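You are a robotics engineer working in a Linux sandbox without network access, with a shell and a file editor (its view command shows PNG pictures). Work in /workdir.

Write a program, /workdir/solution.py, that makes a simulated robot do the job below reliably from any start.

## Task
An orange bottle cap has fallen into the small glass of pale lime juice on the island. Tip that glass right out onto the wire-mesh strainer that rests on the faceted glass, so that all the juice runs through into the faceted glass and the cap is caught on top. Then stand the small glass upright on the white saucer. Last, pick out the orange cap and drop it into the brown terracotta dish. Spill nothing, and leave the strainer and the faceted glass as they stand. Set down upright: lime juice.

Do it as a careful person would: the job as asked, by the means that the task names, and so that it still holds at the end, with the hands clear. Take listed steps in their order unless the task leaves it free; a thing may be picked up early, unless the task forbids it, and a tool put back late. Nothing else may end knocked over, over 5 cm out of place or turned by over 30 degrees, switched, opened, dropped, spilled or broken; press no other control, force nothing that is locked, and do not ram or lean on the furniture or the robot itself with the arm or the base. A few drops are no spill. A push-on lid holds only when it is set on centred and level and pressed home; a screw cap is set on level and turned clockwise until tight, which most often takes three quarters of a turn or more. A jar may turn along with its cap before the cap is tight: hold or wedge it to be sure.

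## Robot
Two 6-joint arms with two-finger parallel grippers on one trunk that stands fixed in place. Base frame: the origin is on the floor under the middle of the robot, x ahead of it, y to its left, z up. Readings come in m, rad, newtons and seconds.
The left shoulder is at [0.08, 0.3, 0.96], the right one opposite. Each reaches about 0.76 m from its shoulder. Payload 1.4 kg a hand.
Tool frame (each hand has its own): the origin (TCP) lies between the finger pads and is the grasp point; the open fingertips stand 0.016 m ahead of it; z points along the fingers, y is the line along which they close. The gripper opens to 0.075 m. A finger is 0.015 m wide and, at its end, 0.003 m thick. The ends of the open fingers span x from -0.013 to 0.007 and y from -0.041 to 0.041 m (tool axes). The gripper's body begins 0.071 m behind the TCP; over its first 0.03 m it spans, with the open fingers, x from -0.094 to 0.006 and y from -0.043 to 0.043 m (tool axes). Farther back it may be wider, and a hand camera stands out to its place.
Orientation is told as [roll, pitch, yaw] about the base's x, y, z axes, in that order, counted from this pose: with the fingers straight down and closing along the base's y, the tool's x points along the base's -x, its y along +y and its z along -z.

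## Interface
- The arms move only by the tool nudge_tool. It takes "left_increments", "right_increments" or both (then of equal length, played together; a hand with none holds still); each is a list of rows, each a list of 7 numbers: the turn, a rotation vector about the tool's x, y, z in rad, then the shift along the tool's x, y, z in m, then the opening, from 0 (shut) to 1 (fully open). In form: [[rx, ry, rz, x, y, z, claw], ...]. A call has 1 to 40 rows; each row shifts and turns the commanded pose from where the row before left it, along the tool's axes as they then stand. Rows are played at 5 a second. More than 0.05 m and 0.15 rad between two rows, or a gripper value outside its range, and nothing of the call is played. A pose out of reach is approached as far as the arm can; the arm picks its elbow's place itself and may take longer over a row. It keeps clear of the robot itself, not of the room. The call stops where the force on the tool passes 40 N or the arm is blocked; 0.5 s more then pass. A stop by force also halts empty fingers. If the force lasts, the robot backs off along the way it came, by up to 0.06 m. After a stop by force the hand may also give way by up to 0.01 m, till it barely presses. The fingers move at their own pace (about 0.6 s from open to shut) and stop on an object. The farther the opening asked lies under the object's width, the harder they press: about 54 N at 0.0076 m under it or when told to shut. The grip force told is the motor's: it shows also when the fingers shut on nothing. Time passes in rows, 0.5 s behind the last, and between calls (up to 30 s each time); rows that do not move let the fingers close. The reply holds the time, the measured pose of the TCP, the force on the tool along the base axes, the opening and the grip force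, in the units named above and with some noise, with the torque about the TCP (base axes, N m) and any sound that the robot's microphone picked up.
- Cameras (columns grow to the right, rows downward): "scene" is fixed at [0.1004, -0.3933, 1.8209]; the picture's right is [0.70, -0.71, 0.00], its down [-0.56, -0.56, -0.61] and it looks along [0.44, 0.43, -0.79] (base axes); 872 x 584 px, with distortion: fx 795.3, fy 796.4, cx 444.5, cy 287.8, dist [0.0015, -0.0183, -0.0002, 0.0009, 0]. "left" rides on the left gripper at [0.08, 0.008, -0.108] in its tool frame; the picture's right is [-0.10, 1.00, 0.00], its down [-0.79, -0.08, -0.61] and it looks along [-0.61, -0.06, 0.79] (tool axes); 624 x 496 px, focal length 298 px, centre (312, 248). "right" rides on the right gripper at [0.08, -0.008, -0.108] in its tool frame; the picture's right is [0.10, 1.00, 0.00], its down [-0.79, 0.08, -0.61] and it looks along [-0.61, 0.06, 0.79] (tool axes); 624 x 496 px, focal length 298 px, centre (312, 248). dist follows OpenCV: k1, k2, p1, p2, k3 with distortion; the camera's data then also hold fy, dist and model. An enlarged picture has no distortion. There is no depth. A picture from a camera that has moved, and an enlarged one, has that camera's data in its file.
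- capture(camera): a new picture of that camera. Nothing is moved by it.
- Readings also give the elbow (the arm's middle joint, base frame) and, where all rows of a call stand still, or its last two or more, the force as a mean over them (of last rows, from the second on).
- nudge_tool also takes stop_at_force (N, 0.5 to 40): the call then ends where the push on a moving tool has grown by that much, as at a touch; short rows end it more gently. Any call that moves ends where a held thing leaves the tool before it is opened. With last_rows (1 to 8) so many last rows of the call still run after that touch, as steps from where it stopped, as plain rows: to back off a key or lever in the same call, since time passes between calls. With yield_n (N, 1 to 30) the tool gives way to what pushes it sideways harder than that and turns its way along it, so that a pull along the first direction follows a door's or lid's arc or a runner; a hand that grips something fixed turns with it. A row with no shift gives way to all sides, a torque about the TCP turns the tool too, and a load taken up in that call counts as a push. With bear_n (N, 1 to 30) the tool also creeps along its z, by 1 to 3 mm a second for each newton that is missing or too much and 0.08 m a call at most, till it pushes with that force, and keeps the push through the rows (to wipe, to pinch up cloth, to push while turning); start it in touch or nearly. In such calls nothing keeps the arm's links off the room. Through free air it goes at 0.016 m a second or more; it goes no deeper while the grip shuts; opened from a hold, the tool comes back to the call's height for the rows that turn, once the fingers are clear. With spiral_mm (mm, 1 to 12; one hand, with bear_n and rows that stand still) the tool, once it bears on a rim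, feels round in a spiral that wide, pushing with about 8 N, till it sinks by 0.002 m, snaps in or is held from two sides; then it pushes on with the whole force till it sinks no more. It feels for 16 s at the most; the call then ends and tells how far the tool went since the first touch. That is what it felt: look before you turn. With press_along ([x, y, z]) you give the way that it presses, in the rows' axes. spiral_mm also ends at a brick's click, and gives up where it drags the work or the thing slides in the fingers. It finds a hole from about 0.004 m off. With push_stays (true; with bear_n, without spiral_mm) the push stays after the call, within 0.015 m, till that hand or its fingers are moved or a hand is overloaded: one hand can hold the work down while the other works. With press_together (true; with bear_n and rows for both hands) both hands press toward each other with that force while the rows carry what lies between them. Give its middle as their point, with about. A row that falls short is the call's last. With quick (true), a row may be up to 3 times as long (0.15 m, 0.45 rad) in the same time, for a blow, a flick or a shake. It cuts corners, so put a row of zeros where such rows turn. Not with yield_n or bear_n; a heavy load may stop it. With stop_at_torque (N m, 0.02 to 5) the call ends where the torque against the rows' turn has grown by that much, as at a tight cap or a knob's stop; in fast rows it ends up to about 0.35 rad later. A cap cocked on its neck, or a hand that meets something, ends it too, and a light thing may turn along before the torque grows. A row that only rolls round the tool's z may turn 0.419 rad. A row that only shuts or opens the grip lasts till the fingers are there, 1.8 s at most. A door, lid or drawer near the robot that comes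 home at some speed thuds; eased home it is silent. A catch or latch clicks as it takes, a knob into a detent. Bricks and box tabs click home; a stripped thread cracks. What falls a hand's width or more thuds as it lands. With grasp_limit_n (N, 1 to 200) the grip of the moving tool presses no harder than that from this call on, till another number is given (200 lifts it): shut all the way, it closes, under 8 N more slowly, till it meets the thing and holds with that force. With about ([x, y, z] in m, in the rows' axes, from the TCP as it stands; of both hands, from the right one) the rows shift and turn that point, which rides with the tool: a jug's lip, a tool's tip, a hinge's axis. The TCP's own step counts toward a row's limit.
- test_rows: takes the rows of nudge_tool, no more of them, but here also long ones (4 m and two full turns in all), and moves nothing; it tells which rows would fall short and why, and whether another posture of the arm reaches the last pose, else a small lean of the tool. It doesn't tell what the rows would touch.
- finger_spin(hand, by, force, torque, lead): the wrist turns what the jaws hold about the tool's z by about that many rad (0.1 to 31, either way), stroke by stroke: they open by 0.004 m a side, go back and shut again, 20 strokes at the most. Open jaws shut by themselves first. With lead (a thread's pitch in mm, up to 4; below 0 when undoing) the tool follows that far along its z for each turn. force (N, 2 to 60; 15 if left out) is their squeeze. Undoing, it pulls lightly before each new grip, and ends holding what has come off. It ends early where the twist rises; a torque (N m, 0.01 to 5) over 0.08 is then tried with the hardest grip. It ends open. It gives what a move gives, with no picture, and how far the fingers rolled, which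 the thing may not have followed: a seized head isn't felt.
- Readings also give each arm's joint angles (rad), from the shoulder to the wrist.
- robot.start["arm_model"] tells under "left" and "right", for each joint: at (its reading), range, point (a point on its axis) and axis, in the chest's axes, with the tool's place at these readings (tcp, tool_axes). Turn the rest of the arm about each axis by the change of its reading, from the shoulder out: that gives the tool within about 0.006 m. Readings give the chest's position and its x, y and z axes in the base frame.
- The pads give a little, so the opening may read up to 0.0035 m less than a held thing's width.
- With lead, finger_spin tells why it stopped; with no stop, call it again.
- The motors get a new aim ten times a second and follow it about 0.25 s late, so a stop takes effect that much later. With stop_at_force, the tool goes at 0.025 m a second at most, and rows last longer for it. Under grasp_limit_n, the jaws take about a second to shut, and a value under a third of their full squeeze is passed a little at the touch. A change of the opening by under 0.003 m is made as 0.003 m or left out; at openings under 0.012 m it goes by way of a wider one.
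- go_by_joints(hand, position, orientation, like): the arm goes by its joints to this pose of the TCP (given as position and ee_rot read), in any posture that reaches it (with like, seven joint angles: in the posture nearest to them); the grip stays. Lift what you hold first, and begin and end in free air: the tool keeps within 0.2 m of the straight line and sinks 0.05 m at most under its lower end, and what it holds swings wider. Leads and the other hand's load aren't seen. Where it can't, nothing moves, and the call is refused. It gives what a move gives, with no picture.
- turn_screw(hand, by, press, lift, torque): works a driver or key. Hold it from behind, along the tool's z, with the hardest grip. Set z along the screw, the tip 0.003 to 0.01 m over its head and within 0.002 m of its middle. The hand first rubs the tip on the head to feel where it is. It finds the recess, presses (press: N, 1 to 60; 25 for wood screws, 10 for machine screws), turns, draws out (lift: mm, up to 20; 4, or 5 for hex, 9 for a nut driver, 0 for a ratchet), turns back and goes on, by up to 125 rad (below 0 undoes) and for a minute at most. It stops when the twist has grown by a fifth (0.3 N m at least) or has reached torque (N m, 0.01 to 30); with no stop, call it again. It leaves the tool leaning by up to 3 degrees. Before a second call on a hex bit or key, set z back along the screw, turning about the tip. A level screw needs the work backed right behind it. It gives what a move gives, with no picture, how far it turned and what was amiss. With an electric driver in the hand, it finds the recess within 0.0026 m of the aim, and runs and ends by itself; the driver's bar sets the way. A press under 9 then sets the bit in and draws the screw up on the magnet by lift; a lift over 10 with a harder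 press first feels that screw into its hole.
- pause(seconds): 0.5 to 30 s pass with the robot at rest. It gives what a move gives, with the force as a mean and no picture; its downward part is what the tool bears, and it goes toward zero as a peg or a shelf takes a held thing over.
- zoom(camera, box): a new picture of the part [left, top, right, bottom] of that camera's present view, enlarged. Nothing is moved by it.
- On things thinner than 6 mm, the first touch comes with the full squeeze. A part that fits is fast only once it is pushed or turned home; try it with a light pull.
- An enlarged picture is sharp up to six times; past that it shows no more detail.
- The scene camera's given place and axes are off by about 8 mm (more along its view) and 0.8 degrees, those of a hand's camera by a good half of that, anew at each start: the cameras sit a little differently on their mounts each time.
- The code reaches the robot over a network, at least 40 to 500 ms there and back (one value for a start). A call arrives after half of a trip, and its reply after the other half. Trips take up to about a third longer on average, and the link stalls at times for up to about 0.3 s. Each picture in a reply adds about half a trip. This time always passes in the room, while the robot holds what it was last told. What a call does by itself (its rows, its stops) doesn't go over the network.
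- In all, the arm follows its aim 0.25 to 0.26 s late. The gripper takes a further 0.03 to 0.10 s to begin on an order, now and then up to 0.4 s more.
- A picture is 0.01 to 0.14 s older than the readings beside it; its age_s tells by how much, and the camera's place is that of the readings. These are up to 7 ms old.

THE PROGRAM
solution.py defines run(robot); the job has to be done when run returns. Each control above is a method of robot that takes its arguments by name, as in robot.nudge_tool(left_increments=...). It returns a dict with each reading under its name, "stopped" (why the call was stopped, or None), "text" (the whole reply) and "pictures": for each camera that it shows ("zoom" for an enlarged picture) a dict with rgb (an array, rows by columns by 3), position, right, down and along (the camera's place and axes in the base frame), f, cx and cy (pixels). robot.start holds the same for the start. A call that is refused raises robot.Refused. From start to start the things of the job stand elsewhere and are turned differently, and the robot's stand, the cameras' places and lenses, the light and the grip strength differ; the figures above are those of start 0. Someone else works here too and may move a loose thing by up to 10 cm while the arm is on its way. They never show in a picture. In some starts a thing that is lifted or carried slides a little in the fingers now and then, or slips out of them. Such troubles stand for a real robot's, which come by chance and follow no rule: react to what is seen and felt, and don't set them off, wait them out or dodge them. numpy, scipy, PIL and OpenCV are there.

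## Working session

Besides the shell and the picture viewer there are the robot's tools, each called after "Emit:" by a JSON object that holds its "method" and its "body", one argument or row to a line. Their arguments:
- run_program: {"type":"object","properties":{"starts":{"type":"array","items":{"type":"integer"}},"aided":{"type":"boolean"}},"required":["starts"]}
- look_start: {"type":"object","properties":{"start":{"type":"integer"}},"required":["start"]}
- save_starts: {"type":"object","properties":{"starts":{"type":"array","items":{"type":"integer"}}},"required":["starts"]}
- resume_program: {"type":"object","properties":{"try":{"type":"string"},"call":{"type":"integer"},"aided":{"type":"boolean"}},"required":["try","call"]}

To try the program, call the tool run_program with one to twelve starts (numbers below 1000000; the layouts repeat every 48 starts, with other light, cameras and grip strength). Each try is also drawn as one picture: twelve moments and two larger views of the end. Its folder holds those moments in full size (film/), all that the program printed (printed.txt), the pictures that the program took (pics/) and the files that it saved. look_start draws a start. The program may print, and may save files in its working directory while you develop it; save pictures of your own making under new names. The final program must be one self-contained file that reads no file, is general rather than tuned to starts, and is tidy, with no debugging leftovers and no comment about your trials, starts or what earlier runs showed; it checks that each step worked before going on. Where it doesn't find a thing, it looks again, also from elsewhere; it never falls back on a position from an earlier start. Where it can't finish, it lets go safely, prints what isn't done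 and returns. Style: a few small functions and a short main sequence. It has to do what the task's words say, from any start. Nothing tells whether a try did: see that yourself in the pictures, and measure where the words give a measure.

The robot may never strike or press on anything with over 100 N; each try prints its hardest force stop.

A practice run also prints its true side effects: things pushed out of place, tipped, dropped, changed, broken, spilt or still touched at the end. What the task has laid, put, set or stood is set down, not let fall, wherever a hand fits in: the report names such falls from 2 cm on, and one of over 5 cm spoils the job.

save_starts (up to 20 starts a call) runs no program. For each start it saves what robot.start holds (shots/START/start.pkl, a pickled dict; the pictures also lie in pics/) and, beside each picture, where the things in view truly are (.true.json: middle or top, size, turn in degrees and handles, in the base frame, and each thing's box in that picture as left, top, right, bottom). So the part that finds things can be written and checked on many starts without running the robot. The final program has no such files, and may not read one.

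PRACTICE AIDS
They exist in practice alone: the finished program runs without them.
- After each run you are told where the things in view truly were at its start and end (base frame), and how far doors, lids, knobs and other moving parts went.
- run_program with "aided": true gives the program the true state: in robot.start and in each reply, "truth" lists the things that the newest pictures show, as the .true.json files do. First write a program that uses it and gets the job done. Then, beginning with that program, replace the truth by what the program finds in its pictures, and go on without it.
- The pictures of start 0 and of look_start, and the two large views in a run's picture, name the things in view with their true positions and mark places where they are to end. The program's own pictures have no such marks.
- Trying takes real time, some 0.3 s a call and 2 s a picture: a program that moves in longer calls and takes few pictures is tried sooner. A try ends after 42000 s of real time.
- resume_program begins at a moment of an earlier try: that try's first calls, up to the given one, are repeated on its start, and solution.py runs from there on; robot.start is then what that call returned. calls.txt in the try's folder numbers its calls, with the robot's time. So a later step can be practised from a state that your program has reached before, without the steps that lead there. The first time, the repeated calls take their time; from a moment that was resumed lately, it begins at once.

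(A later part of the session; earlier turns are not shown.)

```bash
cd /workdir/src && cat a_geom.py c_view.py d_work.py
```

```text
"""Strain the lime juice, stand its glass on the saucer and put the bottle cap in the dish."""
from collections import namedtuple

import cv2
import numpy as np
from scipy.optimize import least_squares
from scipy.spatial.transform import Rotation


class Trouble(Exception):
    """A step did not go as planned."""


# ------------------------------------------------------------------ geometry

X, Y, Z = np.eye(3)
DEG = np.pi / 180


def norm(v):
    return np.linalg.norm(v, axis=-1)


def unit(v):
    return v / norm(v)[..., None]


def span(reach, step):
    count = round(reach / step)
    return np.arange(-count, count + 1) * step


def grid(*values):
    return np.stack(np.meshgrid(*values, indexing="ij"), -1).reshape(-1, len(values))


def turn(axis, angle=1.0):
    vector = np.multiply.outer(angle, axis)
    return Rotation.from_rotvec(vector.reshape(-1, 3)).as_matrix().reshape(vector.shape + (3,))


def aim(pitch, yaw=0.0):
    """Tool axes with the fingers pointing `pitch` below level and closing sideways."""
    return turn(Z, yaw) @ turn(Y, np.pi / 2 + pitch)


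def bearing(v):
    return np.arctan2(v[..., 1], v[..., 0])


def placed(points, position, axes):
    return position[..., None, :] + points @ axes.swapaxes(-1, -2)


def circles(*rings, count=180):
    """Points on level circles, each given as (radius, height)."""
    around = turn(Z, np.arange(count) * 2 * np.pi / count)
    return np.concatenate([around @ [radius, 0, height] for radius, height in rings])


def optimise(worth, guess, spread):
    """The highest worth and its parameters, found by a narrowing random search."""
    random, best = np.random.default_rng(0), np.array([guess])
    for scale in np.geomspace(1, 0.015, 18):
        tries = np.vstack([best, random.normal(random.choice(best, 1200), scale * np.array(spread))])
        values = worth(tries)
        best = tries[np.argsort(-values)[:30]]
    return values.max(), best[0]


# ------------------------------------------------------------------ pictures

# Each thing: its radius and height, those of its hollow's floor, the layer of a picture in which
# it stands out, and the points whose outline is looked for, counted from the middle of its top.
Thing = namedtuple("Thing", "radius height bore floor layer shape")
THINGS = {
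    "saucer": Thing(0.075, 0.019, 0.04, 0.006, "white", circles((0.0749, 0))),
    "strainer": Thing(0.045, 0.089, 0.03, 0.0615, "dark", circles((0.0407, 0))),
    "glass": Thing(0.03, 0.0715, 0.02, 0.006, "dark", circles((0.0275, 0))),
    "dish": Thing(0.047, 0.036, 0.037, 0.006, "brown", circles((0.0455, 0.0025), (0.047, 0), (0.041, -0.035))),
}
LINE_LAYERS = "dark", "light", "warm"
BEARINGS = span(np.pi, 0.5 * DEG)
FINGERTIPS = np.array([[0.006, -0.039, 0.015], [0.006, 0.039, 0.015]])
HANDLE = np.array([(x, side * (0.0046 + 0.025 * x), 0.003)
                   for x in np.linspace(0.056, 0.136, 14) for side in (-1, 1)])


class View:
    """A picture and the calibrated pose of its camera."""

    def __init__(self, arm, camera, box=None):
        reply = arm.robot.zoom(camera=camera, box=box) if box else arm.robot.capture(camera=camera)
        self.arm, self.camera = arm, camera
        self.data = reply["pictures"]["zoom" if box else camera]
        red, green, blue = np.moveaxis(self.data["rgb"].astype(np.float32), -1, 0)
        self.size = np.array(red.shape[::-1])
        self.layers = {"dark": -green / 25, "light": green / 25, "warm": (red - blue) / 10,
                       "white": (blue - 0.85 * red) / 12, "brown": (red - 1.3 * green) / 20,
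                       "beige": (2 * red - 1.5 * blue) / 50,
                       "orange": np.minimum((red - 1.3 * green) / 16, (green - 1.1 * blue) / 22)}
        self.mount = np.array(self.data["position"])
        self.mount_axes = np.column_stack([self.data[key] for key in ("right", "down", "along")])
        if camera != "scene":
            position, axes = forward(arm.motors)[:2]
            self.mount, self.mount_axes = (self.mount - arm.base - position) @ axes, axes.T @ self.mount_axes
        self.joints = arm.q - arm.errors.joints
        self.correct(arm.errors)

    def correct(self, errors):
        if self.camera == "scene":
            self.place = self.mount + errors.scene_shift
            self.axes = turn(errors.scene_turn) @ self.mount_axes
        else:
            self.tool = position, axes = tool_pose(self.joints + errors.joints, self.arm.base, errors)
            self.place = position + axes @ (self.mount + errors.hand_shift)
            self.axes = axes @ turn(errors.hand_turn) @ self.mount_axes

    def local(self, points):
        return (points - self.place) @ self.axes

    def pixels(self, points):
        local, data = self.local(points).astype(np.float32), self.data
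        x, y = np.moveaxis(local[..., :2] / np.maximum(local[..., 2:], 0.01), -1, 0)
        if "dist" in data:
            k1, k2, p1, p2, k3 = map(float, data["dist"])
            r2 = np.minimum(x * x + y * y, 2)
            k = 1 + r2 * (k1 + r2 * (k2 + r2 * k3)) + 2 * (p1 * y + p2 * x)
            x, y = x * k + p2 * r2, y * k + p1 * r2
        column, row = data["cx"] + data["f"] * x, data["cy"] + data.get("fy", data["f"]) * y
        return np.stack([column, row], -1).astype(np.float32)

    def ray(self, pixel):
        return unit(self.axes @ [pixel[0] - self.data["cx"], pixel[1] - self.data["cy"], self.data["f"]])

    def level(self, ray, height):
        """Where a ray from the camera comes down to a height."""
        return self.place + ray * (height - self.place[2]) / min(ray[2], -0.01)

    def scale(self, point):
        return self.data["f"] / norm(point - self.place)

    def shows(self, point):
        pixel = self.pixels(point)
        return (pixel > 0).all() and (pixel < self.size).all() and unit(self.place - point)[2] > 0.2

    def zoom(self, point, radius):
        """A new, enlarged picture of the surroundings of a point."""
        share = np.clip(2 * radius * self.data["f"] / self.local(point)[2] / self.size[1], 1 / 6, 1)
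        corner = np.clip(self.pixels(point) - share * self.size / 2, 0, (1 - share) * self.size)
        return View(self.arm, self.camera, [int(v) for v in (*corner, *(corner + share * self.size))])

    def contrast(self, layer, points, normals, step):
        """From 0 to 1, how clearly a thin line or an edge runs through each set of points."""
        scale = self.scale(points.reshape(-1, 3)[::7].mean(0))
        image = cv2.GaussianBlur(self.layers[layer], (0, 0), max(0.6 * step * scale, 0.0005 * scale, 0.5))
        gap = max(0.002 + step / 2, 1.5 / scale) * normals

        def at(offset):
            parts = np.array_split(self.pixels(points + offset), len(points) // 30000 + 1)
            return np.vstack([cv2.remap(image, part, None, cv2.INTER_LINEAR, borderValue=np.nan) for part in parts])

        line = layer in LINE_LAYERS
        rise = np.fmax(at(0) - np.maximum(at(-gap), at(gap)) if line else at(-gap / 2) - at(gap / 2), 0)
        return (rise / (1 + rise)).mean(-1)

    def grain(self, point, blur):
        """Which way lines and edges run at each pixel, as the cosine and sine of twice their angle."""
        scale = self.scale(point)
        down, right = np.gradient(cv2.GaussianBlur(self.layers["light"], (0, 0), 0.0004 * scale), 1000 / scale)
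        field = np.dstack([down**2 - right**2, -2 * down * right]) / (down**2 + right**2 + 0.005)[..., None]
        return cv2.GaussianBlur(field, (0, 0), blur * scale)

    def outline(self, thing, centre):
        """The points of a thing's outline from here, their normals, and the axes of the line of sight."""
        ray = unit(centre - self.place)
        side = unit(np.cross(ray, Z))
        frame = np.array([side, np.cross(ray, side), ray])
        normals = circles((1, 0), count=48) @ frame
        return thing.shape[(thing.shape @ normals.T).argmax(0)], normals, frame

    def glimpse(self, thing, centre):
        """The score of the clearest stretch of a thing's outline, the rest of which may be hidden."""
        outline, normals, _ = self.outline(thing, centre)
        stretches = np.add.outer(np.arange(len(outline)), np.arange(14)) % len(outline)
        return self.contrast(thing.layer, centre + outline[stretches], normals[stretches], 0.001).max()

    def match(self, thing, centre, reach, depth=0.0):
        """The score and place of a thing's best outline near a centre: within `reach` at the
        same height or, given a `depth`, across the line of sight and that far along it."""
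        outline, normals, frame = self.outline(thing, centre)
        stretch = norm(centre - self.place) / thing.radius
        for step in (0.002, 0.0007, 0.0002):
            shifts = grid(span(reach, step), span(reach, step), span(depth, step * stretch))
            centres = centre + (shifts @ frame if depth else shifts)
            scores = self.contrast(thing.layer, centres[:, None] + outline, normals, step)
            centre, reach = centres[scores.argmax()], 1.5 * step
            depth = min(depth, reach * stretch)
        return scores.max(), centre

    def wires(self, rim, angles):
        """How clearly the strainer's handle shows at each bearing from the rim that it rests on."""
        turns = turn(Z, angles)
        return np.max([sum(self.contrast(layer, placed(HANDLE + aside * Y, rim, turns), turns[:, None, :, 1], 0.001)
                           for layer in ("dark", "light")) for aside in span(0.004, 0.002)], 0)

    def orange_patch(self, point, reach):
        """The corners of the cap-sized orange patch nearest to a point, or None if none is in reach."""
        def offset(hull):
            place = self.level(self.ray(hull.mean(0)), point[2])
            return norm(place - point) if 0.00025 < cv2.contourArea(hull) / self.scale(place)**2 < 0.002 else np.inf

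        scale = self.scale(point)
        mask = cv2.GaussianBlur(self.layers["orange"], (0, 0), max(0.0002 * scale, 0.5)) > 1
        mask = cv2.morphologyEx(mask.astype(np.uint8), cv2.MORPH_CLOSE, None, iterations=int(0.0015 * scale) + 1)
        contours = cv2.findContours(mask, cv2.RETR_LIST, cv2.CHAIN_APPROX_SIMPLE)[0]
        hulls = [cv2.convexHull(contour)[:, 0] for contour in contours if len(contour) > 8]
        return min((hull for hull in hulls if offset(hull) < reach), key=offset, default=None)


# ------------------------------------------------------------------ the workplace

USUAL_HEIGHT, SLAB = 0.92, 0.035
# Kinds of posture to look from: near and far, with the wrist straight, bent and rolled.
LOOKOUTS = [(0, -0.2, 1.3, 1.1, 0, -1.5), (0, -0.3, 1.6, 1.2, 0, 0), (0, 0.1, 1.4, 0.6, -0.5, 1.5),
            (0, 0.6, 0.7, 1.0, 0, 0), (0, 0.8, 0.7, 0.5, 0.6, -1.7), (0, 0.3, 1.7, -0.2, 0.5, -1.7)]
HAND_BALLS = hand_balls()
GLASS_POINTS = circles((0.028, 0.072), (0.029, 0.05), (0.03, 0.025), (0.024, 0), count=12)

# A hold on the glass: the fingers' pitch, their height over its foot, and how far its middle lies ahead.
Hold = namedtuple("Hold", "pitch height ahead", defaults=[0.004])


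def beyond(out, up):
    """The distance from a solid, given the distances beyond its side and above its top."""
    return np.where((out > 0) & (up > 0), np.hypot(out, up), np.maximum(out, up))


def glass_in_hand(hold):
    """The foot and the axes of the held glass, in tool axes."""
    axes = aim(hold.pitch).swapaxes(-1, -2)
    return (hold.ahead * axes[..., 0].T - hold.height * axes[..., 2].T).T, axes


class Job:
    """What is known about the island and the things on it, as the working arm measures them."""

    def __init__(self, robot):
        self.arm, self.other_arm = Arm(robot, "right"), Arm(robot, "left")
        self.calibrated = self.emptied = False
        self.table = USUAL_HEIGHT
        self.edge = 0.0, X  # the island's top lies where point @ edge[1] > edge[0]
        self.spots = {}     # where each thing stands, with z = 0
        self.handle = 0.0   # the bearing of the strainer's handle
        self.scene = None   # the latest view of the island with the glass standing and the hands away
        self.hold = None    # while the glass is held: the hold on it
        self.width = 0.0    # the opening at which the fingers took the glass
        self.loose = False  # the emptied glass has left the fingers and not been seen standing since
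        self.cap = None     # while the cap is held: its middle and axis, in tool axes
        self.pickup = None  # the postures by which the held thing was taken
        self.misses = 0     # each miss or slip makes the next pinch on the cap a little deeper

    def swap_arms(self):
        self.arm, self.other_arm = self.other_arm, self.arm

    def leave_glass(self):
        self.spots["glass"], self.hold, self.loose = self.arm.pose()[0] * [1, 1, 0], None, self.emptied

    def foot(self, name):
        on_saucer = name == "glass" and norm(self.spots[name] - self.spots.get("saucer", np.inf)) < 0.04
        return self.spots[name] + (self.table + on_saucer * THINGS["saucer"].floor) * Z

    def top(self, name):
        return self.foot(name) + THINGS[name].height * Z

    def floor(self, name):
        """The middle of a thing's hollow floor. The strainer's lies a little toward its handle."""
        return self.foot(name) + turn(Z, self.handle) @ [0.0015 * (name == "strainer"), 0, THINGS[name].floor]

    def distance(self, points, ignore=()):
        """From each point to the island or the nearest thing on it."""
        gaps = [beyond(self.edge[0] - points @ self.edge[1], points[..., 2] - self.table)]
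        for name in self.spots.keys() - set(ignore):
            thing, offset = THINGS[name], points - self.floor(name)
            out, up = norm(offset[..., :2]), offset[..., 2] + thing.floor - thing.height - 0.004
            gaps += [beyond(np.maximum(out - thing.radius, thing.bore - out), up),
                     beyond(out - thing.radius, offset[..., 2])]
        if "strainer" in self.spots:
            along, offset = turn(Z, self.handle)[:, 0], points - self.top("strainer")
            gaps.append(norm(offset - np.clip(offset @ along, 0.05, 0.136)[..., None] * along) - 0.009)
        return np.min(gaps, 0)

    def room(self, q, hold=None, cap=None, ignore=(), width=OPEN):
        """The least distance of the hand, the wrist and what is held from their surroundings."""
        balls = HAND_BALLS
        if hold:
            balls = np.vstack([balls, np.pad(placed(GLASS_POINTS, *glass_in_hand(hold)), [(0, 0), (0, 2)])])
        if cap:
            balls = np.vstack([balls, [*cap.middle, 0.019, 0]])
        points = balls[:, :3] + np.multiply.outer(width / 2, np.outer(balls[:, 4], Y))
        hand = self.distance(placed(points, *self.arm.pose(q)), ignore) - balls[:, 3]
        wrist, link = forward(q)[3:]
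        motors = placed(grid([0, -0.035, -0.07], [0], [0, LINK]), self.arm.base + wrist, link)
        return np.minimum(hand.min(-1), self.distance(motors).min(-1) - 0.04)


def free_places(job, toward):
    """Places for the load along the island's edge, where the hand fits at any pitch, the best first."""
    (offset, inward), here = job.edge, job.arm.pose(job.pickup[-1])[0]
    along = np.cross(Z, inward)
    places = (offset + 0.085) * inward + np.outer(here @ along + span(0.3, 0.02), along) + job.table * Z
    places = places[job.distance(places + 0.08 * Z) > 0.07]
    return places[np.argsort(norm(places - toward) + 0.5 * norm(places - here))]


def detours(arm, q):
    """Postures raised, drawn back, stepped aside and pitched from a given one."""
    position, axes = arm.pose(q)
    plane = turn(Z, q[0])
    changes = grid([0, -0.04, -0.12], [0, -0.06, 0.06], [0, 0.012, 0.02, 0.04, 0.08, 0.14], [0, -0.3, 0.3])
    found = arm.solve(position + changes[:, :3] @ plane.T, turn(plane[:, 1], changes[:, 3]) @ axes)
    return np.vstack([q, found[arm.leeway(found) > 0]])


def travel(job, goal):
    """Move to a posture along a short, clear way. A load goes slowly: up, level across, and down."""
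    arm, start = job.arm, job.arm.q
    load = dict(hold=job.hold, cap=job.cap, width=arm.width)
    margin, speed, levelness = (0.014, 0.35, 4) if job.hold or job.cap else (0.025, 1, 0)
    ends = [(q, job.room(q, **load)) for q in (start, goal)]

    def length(a, b):
        return norm((a - b) * [0.5, 0.4, 0.3, 0.2, 0.15, 0.08])

    def tilt(q):
        return np.arccos(np.minimum(arm.pose(q)[1][..., 2, :] @ glass_in_hand(job.hold)[1][:, 2], 1))

    def clear(a, b):
        path = np.linspace(a, b, 20)
        need = np.min([np.minimum(room - 0.002 + 0.1 * length(path, q), margin) for q, room in ends], 0)
        good = job.room(path, **load) > need
        if job.hold:
            good &= tilt(path) < max(tilt(start), tilt(goal), 20 * DEG) + 8 * DEG
        return good.all(0)

    outs, ins = detours(arm, start), detours(arm, goal)
    outs, ins = outs[clear(start, outs)], ins[clear(goal, ins)]
    outs, ins = np.repeat(outs, len(ins), 0), np.tile(ins, (len(outs), 1))
    cost = levelness * abs(forward(outs)[0] - forward(ins)[0])[:, 2]
    for a, b in ((start, outs), (outs, ins), (ins, goal)):
        cost += length(a, b) + norm(forward(a)[0] - forward(b)[0])
    for batch in np.array_split(np.argsort(cost), len(cost) // 60 + 1):
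        for best in batch[clear(outs[batch], ins[batch])]:
            arm.play([outs[best], ins[best]], speed)
            return arm.settle(goal, 0.003, 3)
    raise Trouble("there is no clear way for the arm")


def viewpoint(job, points, like, freedom=0.12):
    """A posture of the given kind from which the hand's camera looks down on the points."""
    arm, points = job.arm, np.array(points)[:, None]
    q = np.random.default_rng(0).normal(like, [0.6, freedom, freedom, 0.25, 0.25, 0.25], (6000, 6))
    q[:, [4, 5]] *= -np.sign(arm.base[1])
    position, axes = arm.pose(q)
    lens = position + axes @ [0.08, 0, -0.108]
    sight = points - lens
    right, down, along = np.einsum("knj,nji->ikn", sight, axes @ turn(Y, -37.6 * DEG) @ turn(Z, 90 * DEG))
    framed = (abs(right) + 0.06 < 0.95 * along) & (0.06 - down < 0.8 * along) & (down + 0.03 < -0.1 * along)
    steep = np.interp(-unit(sight)[..., 2], [0.2, 0.65, 0.9], [0, 0.45, 0.6])
    worth = (framed * steep / np.maximum(norm(sight), 0.3)).sum(0)
    safe = ((np.minimum(position, lens)[:, 2] > job.table + 0.16) & (lens[:, 0] > 0.22) & (arm.leeway(q) > 0.03)
            & ((norm((position - points)[..., :2]).min(0) < 0.15) | (norm((position - arm.base)[:, :2]) < 0.5)))
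    for posture in q[safe][np.argsort(-worth[safe])]:
        if job.room(posture) > 0.04:
            return posture
    if freedom > 0.5:
        raise Trouble("there is no safe place to look from")
    return viewpoint(job, points[:, 0], like, 2 * freedom)


def withdraw(job):
    """Take the arm out of the scene camera's way."""
    goal = job.pickup[-1] if job.hold else job.arm.rest
    if job.arm.miss(goal) > 0.01:
        travel(job, goal)
```

```bash
cd /workdir/src && cat f_glass.py g_cap.py
```

```text
# ------------------------------------------------------------------ the glass

HOLDS = [Hold(pitch * DEG, height) for pitch, height in
         [(10, 0.033), (15, 0.033), (5, 0.033), (20, 0.033), (40, 0.033), (35, 0.036), (45, 0.036),
          (31, 0.045), (28, 0.052), (25, 0.058), (23, 0.062), (20, 0.063), (42, 0.059)]]
# With the hand tipped up, the last hold sets the glass down foot first, and so reaches the farthest.
FOOT_FIRST = Hold(20 * DEG, 0.063, 0.027)
# Ways to pour, best first: the last tilt in degrees, the lip's height over the ring, and how far
# it stays short of the ring's middle.
POURS = [(130, 0.01, 0), (120, 0.01, 0), (120, 0.01, 0.005), (120, 0.016, 0.005), (114, 0.016, 0.005),
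         (120, 0.023, 0.006), (114, 0.023, 0.008), (114, 0.032, 0.008)]
RING_HEIGHT = 0.0315  # over the floor of the strainer
GLASS_WIDTH, GLASS_TAPER, GLASS_FORCE = 0.058, 0.05, 25
GLASS_RIM = circles((0.027, 0.0725), count=48)


def way_in(job, foot, hold):
    """Postures from a stand-off to a hold on a glass at `foot`, and last the lifted one."""
    arm = job.arm
    steep, high = max(hold.pitch, min(hold.pitch + 25 * DEG, 35 * DEG) * (hold.height < 0.04)), max(hold.height, 0.048)
    back, up, pitch = np.transpose([(0.057, high + 0.05, steep), (0.03, high + 0.015, steep), (0, high, steep),
                                    (0, (high + hold.height) / 2, (steep + hold.pitch) / 2),
                                    (0, hold.height, hold.pitch), (0.004, hold.height + 0.02, hold.pitch)])
    aside = span(50 * DEG, 5 * DEG)
    yaw = bearing(foot - arm.base) + aside
    q = arm.solve(placed(np.c_[-back - hold.ahead, 0 * up, up], foot, turn(Z, yaw)), aim(pitch, yaw[:, None]))
    room = job.room(q, ignore=["glass"]).min(1)
    good = (arm.leeway(q).min(1) > 0) & (room > 0.008)
    return q[np.argmax(good + np.minimum(room, 0.02) - 0.01 * abs(aside))] if good.any() else None


def holds_in_reach(job):
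    return [hold for hold in HOLDS if way_in(job, job.foot("glass"), hold) is not None]


def take_glass(job, hold, way):
    """The fingers aim only just under the glass's width, so they cannot flick it over if it slips."""
    arm = job.arm
    arm.follow(way[:-1], 0.5)
    arm.settle(way[-2])
    arm.grip(0, GLASS_FORCE)
    if not 0.05 < arm.width < 0.065:
        job.leave_glass()
        raise Trouble("the fingers missed the glass")
    arm.grip(arm.width - 0.003, GLASS_FORCE)
    job.hold, job.pickup, job.width = hold, way, arm.width
    del job.spots["glass"]
    arm.play([way[-1]], 0.2)
    arm.settle(way[-1], 0.003, 2)


def lift_glass(job):
    """Raise the glass a little further. It tapers toward its rim, so the opening tells if it has slid."""
    arm = job.arm
    arm.settle(arm.raised(arm.q, 0.018), 0.003, 3)
    slid = (job.width - arm.width) / GLASS_TAPER
    if slid > 0.011:
        arm.settle(arm.raised(arm.q, job.table + min(job.hold.height + slid, 0.064) - arm.pose()[0][2]), 0.004, 2)
        job.leave_glass()
        raise Trouble("the glass slid down in the fingers")


def gauge_hold(job):
    """The present hold on the glass, from where its rim shows in the hand's camera."""
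    def rim(x):
        foot, axes = glass_in_hand(Hold(*x.T[:3]))
        return placed(placed(GLASS_RIM, foot + x[..., 3:] * Y, axes), *job.arm.pose())

    expected = np.array([*job.hold, 0])
    view = View(job.arm, job.arm.side).zoom(rim(expected).mean(0), 0.045)
    best, reach = expected + [[0, 0.011, 0.002, 0]], [0.33, 0.017, 0.012, 0]
    for step in (0.001, 0.0004):
        steps = step * np.array([35, 1, 1, 1])
        tries = np.concatenate(best[:, None] + grid(*map(span, reach, steps)))
        points = rim(tries)
        normals = unit(np.cross(np.gradient(points, axis=1), points - view.place))
        scores = sum(view.contrast(layer, points, normals, step) for layer in LINE_LAYERS)
        best, reach = tries[np.argsort(norm((tries - expected) * [0.1, 2, 2, 0]) - scores)[:20]], steps
    return Hold(*best[0, :3])


def set_down(job, way):
    """Lower the held glass along the way in, let go, and draw the hand back."""
    arm = job.arm
    arm.lower(way[-1], arm.raised(way[-2], -0.002))
    job.leave_glass()
    arm.grip(OPEN)
    arm.play(way[-3::-1], 0.5)


def stand_glass(job, way):
    set_down(job, way)
    locate(job, "glass")
    job.loose = False


def way_to_edge(job, toward):
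    """The way in to a free place for the held glass, where it can also be taken in the lowest hold."""
    for foot in free_places(job, toward):
        ways = [way_in(job, foot, hold) for hold in (job.hold, HOLDS[0])]
        if all(way is not None for way in ways):
            return ways[0]
    return job.pickup


def put_aside(job):
    way = way_to_edge(job, job.arm.pose(job.pickup[-1])[0])
    travel(job, way[-1])
    stand_glass(job, way)


def fetch_glass(job, suits):
    """Get the glass into a hold that suits what comes next, setting it aside to change holds."""
    for _ in range(4):
        if job.hold and suits(job.hold):
            return
        if job.hold:
            put_aside(job)
        holds = holds_in_reach(job)
        if not holds or not any(map(suits, HOLDS)):
            break
        hold = next(filter(suits, holds), holds[0])
        take_glass(job, hold, approach(job, "glass", lambda: way_in(job, job.foot("glass"), hold)))
    raise Trouble("the glass cannot be taken in a suitable hold")


def plan_pour(job, hold, pours):
    """Postures that tip the glass about its lip, held low over the strainer, and last a raised one."""
    arm, ring = job.arm, job.floor("strainer") + RING_HEIGHT * Z
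    toward, lip_side = grid(span(np.pi, 6 * DEG), span(120 * DEG, 6 * DEG)).T[..., None]
    lip_to_tcp = [-hold.ahead, 0, hold.height] - turn(Z, lip_side) @ GLASS_RIM[0]
    for most, lift, nearer in pours:
        tilts = np.r_[20, 40, 55, 68, 80, 92, np.linspace(100, most, 4), most]
        heights = lift + np.interp(tilts, [20, 40, 55, 75, 90, 110], [0.08, 0.05, 0.03, 0.012, 0.003, 0])
        heights[-1] += 0.025
        backs = np.interp(tilts, [55, 100], [0.01, 0.017 + 0.15 * lift])
        lips = placed(np.c_[-backs, 0 * backs, heights], ring - nearer * unit(ring - arm.base), turn(Z, toward[:, 0]))
        glass = turn(Z, toward) @ turn(Y, tilts * DEG) @ turn(Z, -lip_side)
        q = arm.solve(lips + (glass @ lip_to_tcp[..., None])[..., 0], glass @ aim(hold.pitch))
        q = q[arm.leeway(q).min(1) > 0]
        if len(q):
            hand, load = (job.room(q, held, ignore=["glass"], width=GLASS_WIDTH).min(1) for held in (None, hold))
            good = (hand > 0.009) & (load > 0.005)
            if good.any():
                ease = 0.03 * np.minimum(arm.leeway(q).min(1), 0.3) - 0.003 * norm(q[:, 0] - arm.q)
                return q[np.argmax(good + np.minimum(hand, 0.03) + ease)]
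    return None


def pour_rank(job):
    """The place in POURS of the best pour that the arm can do."""
    if job.hold or holds_in_reach(job):
        for rank, pour in enumerate(POURS):
            if any(plan_pour(job, hold, [pour]) is not None for hold in HOLDS[:3]):
                return rank
    return len(POURS) + 2


def poise(job, pours):
    """Tilt the glass over the strainer, short of pouring, and plan anew if it has slid on the way."""
    def mouth(hold):
        return placed(THINGS["glass"].height * Z, *glass_in_hand(hold))

    for _ in range(4):
        pour = approach(job, "strainer", lambda: plan_pour(job, job.hold, pours))
        job.arm.follow(pour[:2], 0.35)
        hold = gauge_hold(job)
        if norm(mouth(hold) - mouth(job.hold)) < 0.005:
            return pour
        job.hold = hold
        job.arm.play(pour[:1], 0.35)
    raise Trouble("the glass keeps sliding in the fingers")


def tip_out(job):
    if not job.hold:
        choose_arm(job, lambda: -pour_rank(job), 2)
    arm, rank = job.arm, max(pour_rank(job), 1)
    fetch_glass(job, lambda hold: plan_pour(job, hold, POURS[:rank + 1]) is not None)
    travel(job, way_to_edge(job, job.foot("strainer"))[-1])
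    lift_glass(job)
    pour = poise(job, POURS[:rank + 3])
    arm.follow(pour[1:6], 0.2)
    arm.follow(pour[5:-1], 0.15)
    arm.robot.pause(seconds=3)
    job.emptied = True
    arm.play(pour[-1:], 0.2)
    arm.play(pour[1::-1], 0.6)


def strain_juice(job):
    if not job.emptied:
        tip_out(job)
    withdraw(job)
    arm = job.arm
    if cap_near(View(arm, "scene"), job.floor("strainer") + CAP_RADIUS * Z) is None:
        if (View(arm, arm.side).zoom(arm.pose()[0], 0.035).layers["orange"] > 1).mean() > 0.02:
            job.emptied = False
            raise Trouble("the cap is still in the glass")
        print("The cap is not to be seen on the strainer.")


def way_to_saucer(job, hold):
    """The way down to the saucer's middle or, at full stretch, to a little short of it."""
    floor = job.floor("saucer")
    hold, shorts = (FOOT_FIRST, np.linspace(0, 0.028, 8)) if hold == HOLDS[-1] else (hold, [0, 0.005])
    ways = (way_in(job, floor - short * unit(floor - job.arm.base), hold) for short in shorts)
    return next((way[::-1] for way in ways if way is not None), None)


def stand_on_saucer(job):
    def suits(hold):
        return way_to_saucer(job, hold) is not None

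    def worth():
        able = bool(holds_in_reach(job)) and any(map(suits, HOLDS))
        return able - max(norm(job.floor("saucer") - job.arm.base), 0.7)

    if job.hold and not suits(job.hold):
        put_aside(job)
    if not job.hold:
        choose_arm(job, worth, 0.025)
    fetch_glass(job, suits)
    lift_glass(job)
    stand_glass(job, approach(job, "saucer", lambda: way_to_saucer(job, job.hold))[::-1])
    locate(job, "saucer")
    if norm(job.spots["glass"] - job.spots["saucer"]) > 0.03:
        job.loose = True
        raise Trouble("the glass does not stand in the middle of the saucer")


# ------------------------------------------------------------------ the cap

CAP_RADIUS, CAP_LENGTH, CAP_FORCE = 0.0155, 0.0235, 10
CAP_LEAST = 0.012  # fingers that shut further than this do not hold the cap
CAP_RIMS = circles((CAP_RADIUS, -CAP_LENGTH / 2), (CAP_RADIUS, CAP_LENGTH / 2), count=24)
Cap = namedtuple("Cap", "middle axis")
Pinch = namedtuple("Pinch", "margin q width held")


def cap_near(view, point):
    """Roughly where a close-up of a point shows the cap, or None."""
    if view.shows(point):
        view = view.zoom(point, 0.06)
        if (patch := view.orange_patch(point, 0.04)) is not None:
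            return view.level(view.ray(patch.mean(0)), point[2])
    return None


def spot_cap(job, first):
    """Roughly where the cap lies: in the thing named, in the strainer or the dish, or on the island."""
    likely = [job.floor(name) + CAP_RADIUS * Z for name in dict.fromkeys([first, "strainer", "dish"])]
    low = job.foot("strainer") + CAP_RADIUS * Z
    for view in look_around(job, likely[:1]):
        patch = view.orange_patch(low, 0.55)
        stray = [] if patch is None else [view.level(view.ray(patch.mean(0)), low[2])]
        for point in likely + [point for point in stray if norm(point - list(BASES.values())).min() < 0.72]:
            if (place := cap_near(view, point)) is not None:
                return place
    raise Trouble("the cap is nowhere to be seen")


def cap_outline(view, guess, window):
    """The corners of the cap's orange outside, and of its dark inside as seen through a round window."""
    patch = view.orange_patch(guess, 0.035)
    if patch is None:
        return None
    blue = cv2.GaussianBlur(view.data["rgb"][..., 2], (0, 0), 0.0004 * view.scale(guess))
    inside = cv2.fillConvexPoly(0 * blue, view.pixels(window + circles((0.029, 0))).astype(np.int32), 1)
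    mask = cv2.fillConvexPoly(inside * (blue < 0.55 * np.percentile(blue[inside > 0], 70)), patch, 1)
    brush = cv2.getStructuringElement(cv2.MORPH_ELLIPSE, (2 * int(0.002 * view.scale(guess)) + 1,) * 2)
    parts = cv2.connectedComponents(cv2.fillConvexPoly(cv2.morphologyEx(mask, cv2.MORPH_OPEN, brush), patch, 1))[1]
    return cv2.convexHull(np.argwhere(parts.T == parts.T[tuple(patch[0])]))[:, 0]


def fit_cap(job, views, guess):
    """The cap's middle and axis, fitted to its outlines, of which the strainer's ring may hide parts."""
    ring, sides = job.floor("strainer") + RING_HEIGHT * Z, circles((1, 0), count=32)[:, :2].T
    caught = guess[2] > job.table + 0.05
    outlines = []
    for view in views:
        if (patch := cap_outline(view, guess, ring if caught else guess)) is not None:
            crossings = np.array([view.level(view.ray(pixel), ring[2]) for pixel in patch[(patch @ sides).argmax(0)]])
            outlines.append((view, (patch @ sides).max(0), caught & (norm(crossings - ring) > 0.0275)))
    if not outlines:
        raise Trouble("the cap is not in plain view")

    def worth(x):
        rims = placed(CAP_RIMS, x[:, :3], aim(x[:, 3], x[:, 4]))
        cost = abs(rims[..., 2].min(1) - (job.floor("strainer")[2] if caught else job.table)) / 0.005
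        for view, seen, hidden in outlines:
            gaps = ((view.pixels(rims) @ sides).max(1) - seen) / view.scale(guess)
            cost += (np.log1p(abs(gaps) / 0.0005) * np.where(gaps < 0, 2, ~hidden)).mean(1)
        return -cost - np.minimum(abs(np.sin(2 * x[:, 3])) / 2, 0.15)

    fits = [optimise(worth, [*guess, pitch, yaw], [0.003, 0.003, 0.002, 0.1, 0.6 + pitch])
            for pitch, yaw in [(0, 0), (0, 1.6), (0.7, 0), (0.7, 3.1), (1.57, 0)]]
    x = max(fits, key=lambda fit: fit[0])[1]
    return Cap(x[:3], aim(*x[3:])[:, 2])


def measure_cap(job):
    guess = spot_cap(job, "strainer")
    return fit_cap(job, close_ups(job, guess, 0.06), guess)


def hand_pose(job, point, x):
    """Joints, position and axes for parameters: offset from a point, pitch, yaw aside, roll."""
    position = point + x[..., :3]
    axes = aim(x[..., 3], bearing(point - job.arm.base) + x[..., 4]) @ turn(Z, x[..., 5])
    return job.arm.solve(position, axes), position, axes


def plan_pinch(job, cap):
    """The pinch on the cap with the widest margin: beside it, around the fingers and in depth."""
    def judge(x):
        q, position, axes = hand_pose(job, cap.middle, x)
        held = np.einsum("...i,...ij->...j", cap.middle - position, axes)
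        skew = np.arccos(np.minimum(abs(axes[..., 1] @ cap.axis), 1))
        beside = np.clip(x[..., 6], 0.003, 0.008)
        half = CAP_LENGTH / 2 * np.cos(skew) + CAP_RADIUS * np.sin(skew) + abs(held[..., 1]) + beside
        short = beyond(np.maximum(held[..., 0] - 0.006, held @ [-0.78, 0, 0.62] - 0.014), held[..., 2] - 0.015)
        bite = np.interp(skew / DEG, [0, 25, 50], [0.009, 0.007, 0.004]) - short
        tips = placed(np.multiply.outer(half, [Y, -Y]) + 0.015 * Z, position, axes)
        margin = np.min([beside, 0.045 - 2 * half, bite, held[..., 2], job.room(q, width=2 * half) + 0.0015,
                         job.distance(tips - 0.007 * Z).min(-1) - 0.001], 0)
        leeway = job.arm.leeway(q)
        unsteady = 0.015 * np.maximum(0.2 - leeway, 0) + 0.1 * np.maximum(-leeway, 0)
        askew = 0.003 * np.sin(2 * skew) + 0.02 * axes[..., 2, 1]**2
        return Pinch(margin - unsteady - askew, q, 2 * half, Cap(held * [1, 0, 1], cap.axis @ axes))

    spread = [0.006, 0.006, 0.006, 0.4, 0.5, 0.8, 0.002]
    return judge(optimise(lambda x: judge(x).margin, [0, 0, 0.012, 0.8, 0, 0, 0.004], spread)[1])


def plan_release(job, floor, held, axis=None):
    """Postures above and low over a floor, for letting go of the cap within 2 cm of its middle
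    and, if an axis is given, turned as nearly as possible to lie along it."""
    def worth(x, weight):
        q, position, axes = hand_pose(job, floor, x)
        offset, slant = position + axes @ held.middle - floor, axes[..., 2, 1]
        faults = [0.006 - job.room(q, cap=held, width=0.042), -0.1 * job.arm.leeway(q),
                  norm(offset[..., :2]) - 0.02, 0.05 * (abs(slant) - 0.6)]
        cost = offset[..., 2] + 0.5 * norm(offset[..., :2]) + 0.02 * slant**2 + 20 * np.maximum(faults, 0).sum(0)
        return -cost if axis is None else weight * (axes @ held.axis @ axis)**2 - cost

    best = optimise(lambda x: worth(x, 0.04), [0, 0, 0.05, 0.6, 0, 0], [0.015, 0.015, 0.015, 0.4, 0.3, 0.5])[1]
    q = hand_pose(job, floor, best)[0]
    return [job.arm.raised(q, 0.07), q] if worth(best, 0) > -0.068 else None


def crosswise(job, arm):
    """The cap as an arm can best pinch it on the strainer: lying across the arm."""
    middle = job.floor("strainer") + CAP_RADIUS * Z
    return Cap(middle, unit(np.cross(middle - arm.base, Z)))


def cap_worth(job, cap):
    """The margin of the arm's pinch. An arm that is short of the dish can only hand the cap over."""
    pinch = plan_pinch(job, cap)
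    if plan_release(job, job.floor("dish"), pinch.held):
        return min(pinch.margin, 0.004)
    job.swap_arms()
    second = plan_pinch(job, crosswise(job, job.arm))
    job.swap_arms()
    return min(pinch.margin, max(second.margin, 0.002), 0.004) - 0.0025


def take_cap(job):
    arm, cap = job.arm, measure_cap(job)
    choose_arm(job, lambda: cap_worth(job, cap), 0.0007 * (1 - job.misses))
    if job.arm is not arm:
        arm, cap = job.arm, measure_cap(job)
    pinch = plan_pinch(job, cap)
    if pinch.margin < -0.008:
        raise Trouble("the cap is out of reach")
    above, hover = arm.raised(pinch.q, 0.065), arm.raised(pinch.q, 0.025)
    travel(job, above)
    arm.grip(pinch.width)
    arm.follow([above, hover], 0.4)
    arm.settle(hover, 0.001)
    arm.lower(hover, arm.raised(pinch.q, -0.001 * job.misses))
    arm.grip(0, CAP_FORCE)
    if arm.width > CAP_LEAST:
        arm.play([hover], 0.2)
    if not CAP_LEAST < arm.width < 0.04:
        raise Trouble("the fingers missed the cap")
    job.cap, job.pickup = pinch.held, [above, arm.raised(pinch.q, 0.005)]
    arm.play([above], 0.3)


def release_cap(job, way):
    arm = job.arm
    if arm.width < CAP_LEAST:
        raise Trouble("the cap is no longer in the fingers")
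    arm.follow(way, 0.4)
    arm.settle(way[1], 0.003, 2)
    arm.grip(max(arm.width + 0.008, 0.042))
    job.cap = None
    arm.play(way[:1], 0.4)
    arm.grip(OPEN)
    withdraw(job)


def hand_over(job):
    """Leave the cap for the other arm: lying across it on the strainer, or else upright on the island."""
    across = crosswise(job, job.other_arm)
    goals = [(place, Z) for place in free_places(job, job.other_arm.base)]
    if abs(job.arm.pose(job.pickup[-1])[1][2] @ job.cap.axis) < 0.9 and norm(across.middle - job.other_arm.base) < 0.72:
        goals.insert(0, (job.floor("strainer"), across.axis))
    for floor, axis in goals:
        if way := plan_release(job, floor, job.cap, axis):
            travel(job, way[0])
            return release_cap(job, way)
    raise Trouble("there is no place to hand the cap over")


def move_cap(job):
    def to_dish():
        return plan_release(job, job.floor("dish"), job.cap)

    for _ in range(4):
        if not job.cap:
            if norm(spot_cap(job, "dish") - job.floor("dish")) < 0.04:
                return
            take_cap(job)
        if to_dish():
            release_cap(job, approach(job, "dish", to_dish))
        else:
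            hand_over(job)
        survey(job)
    raise Trouble("the cap is not in the dish")
```

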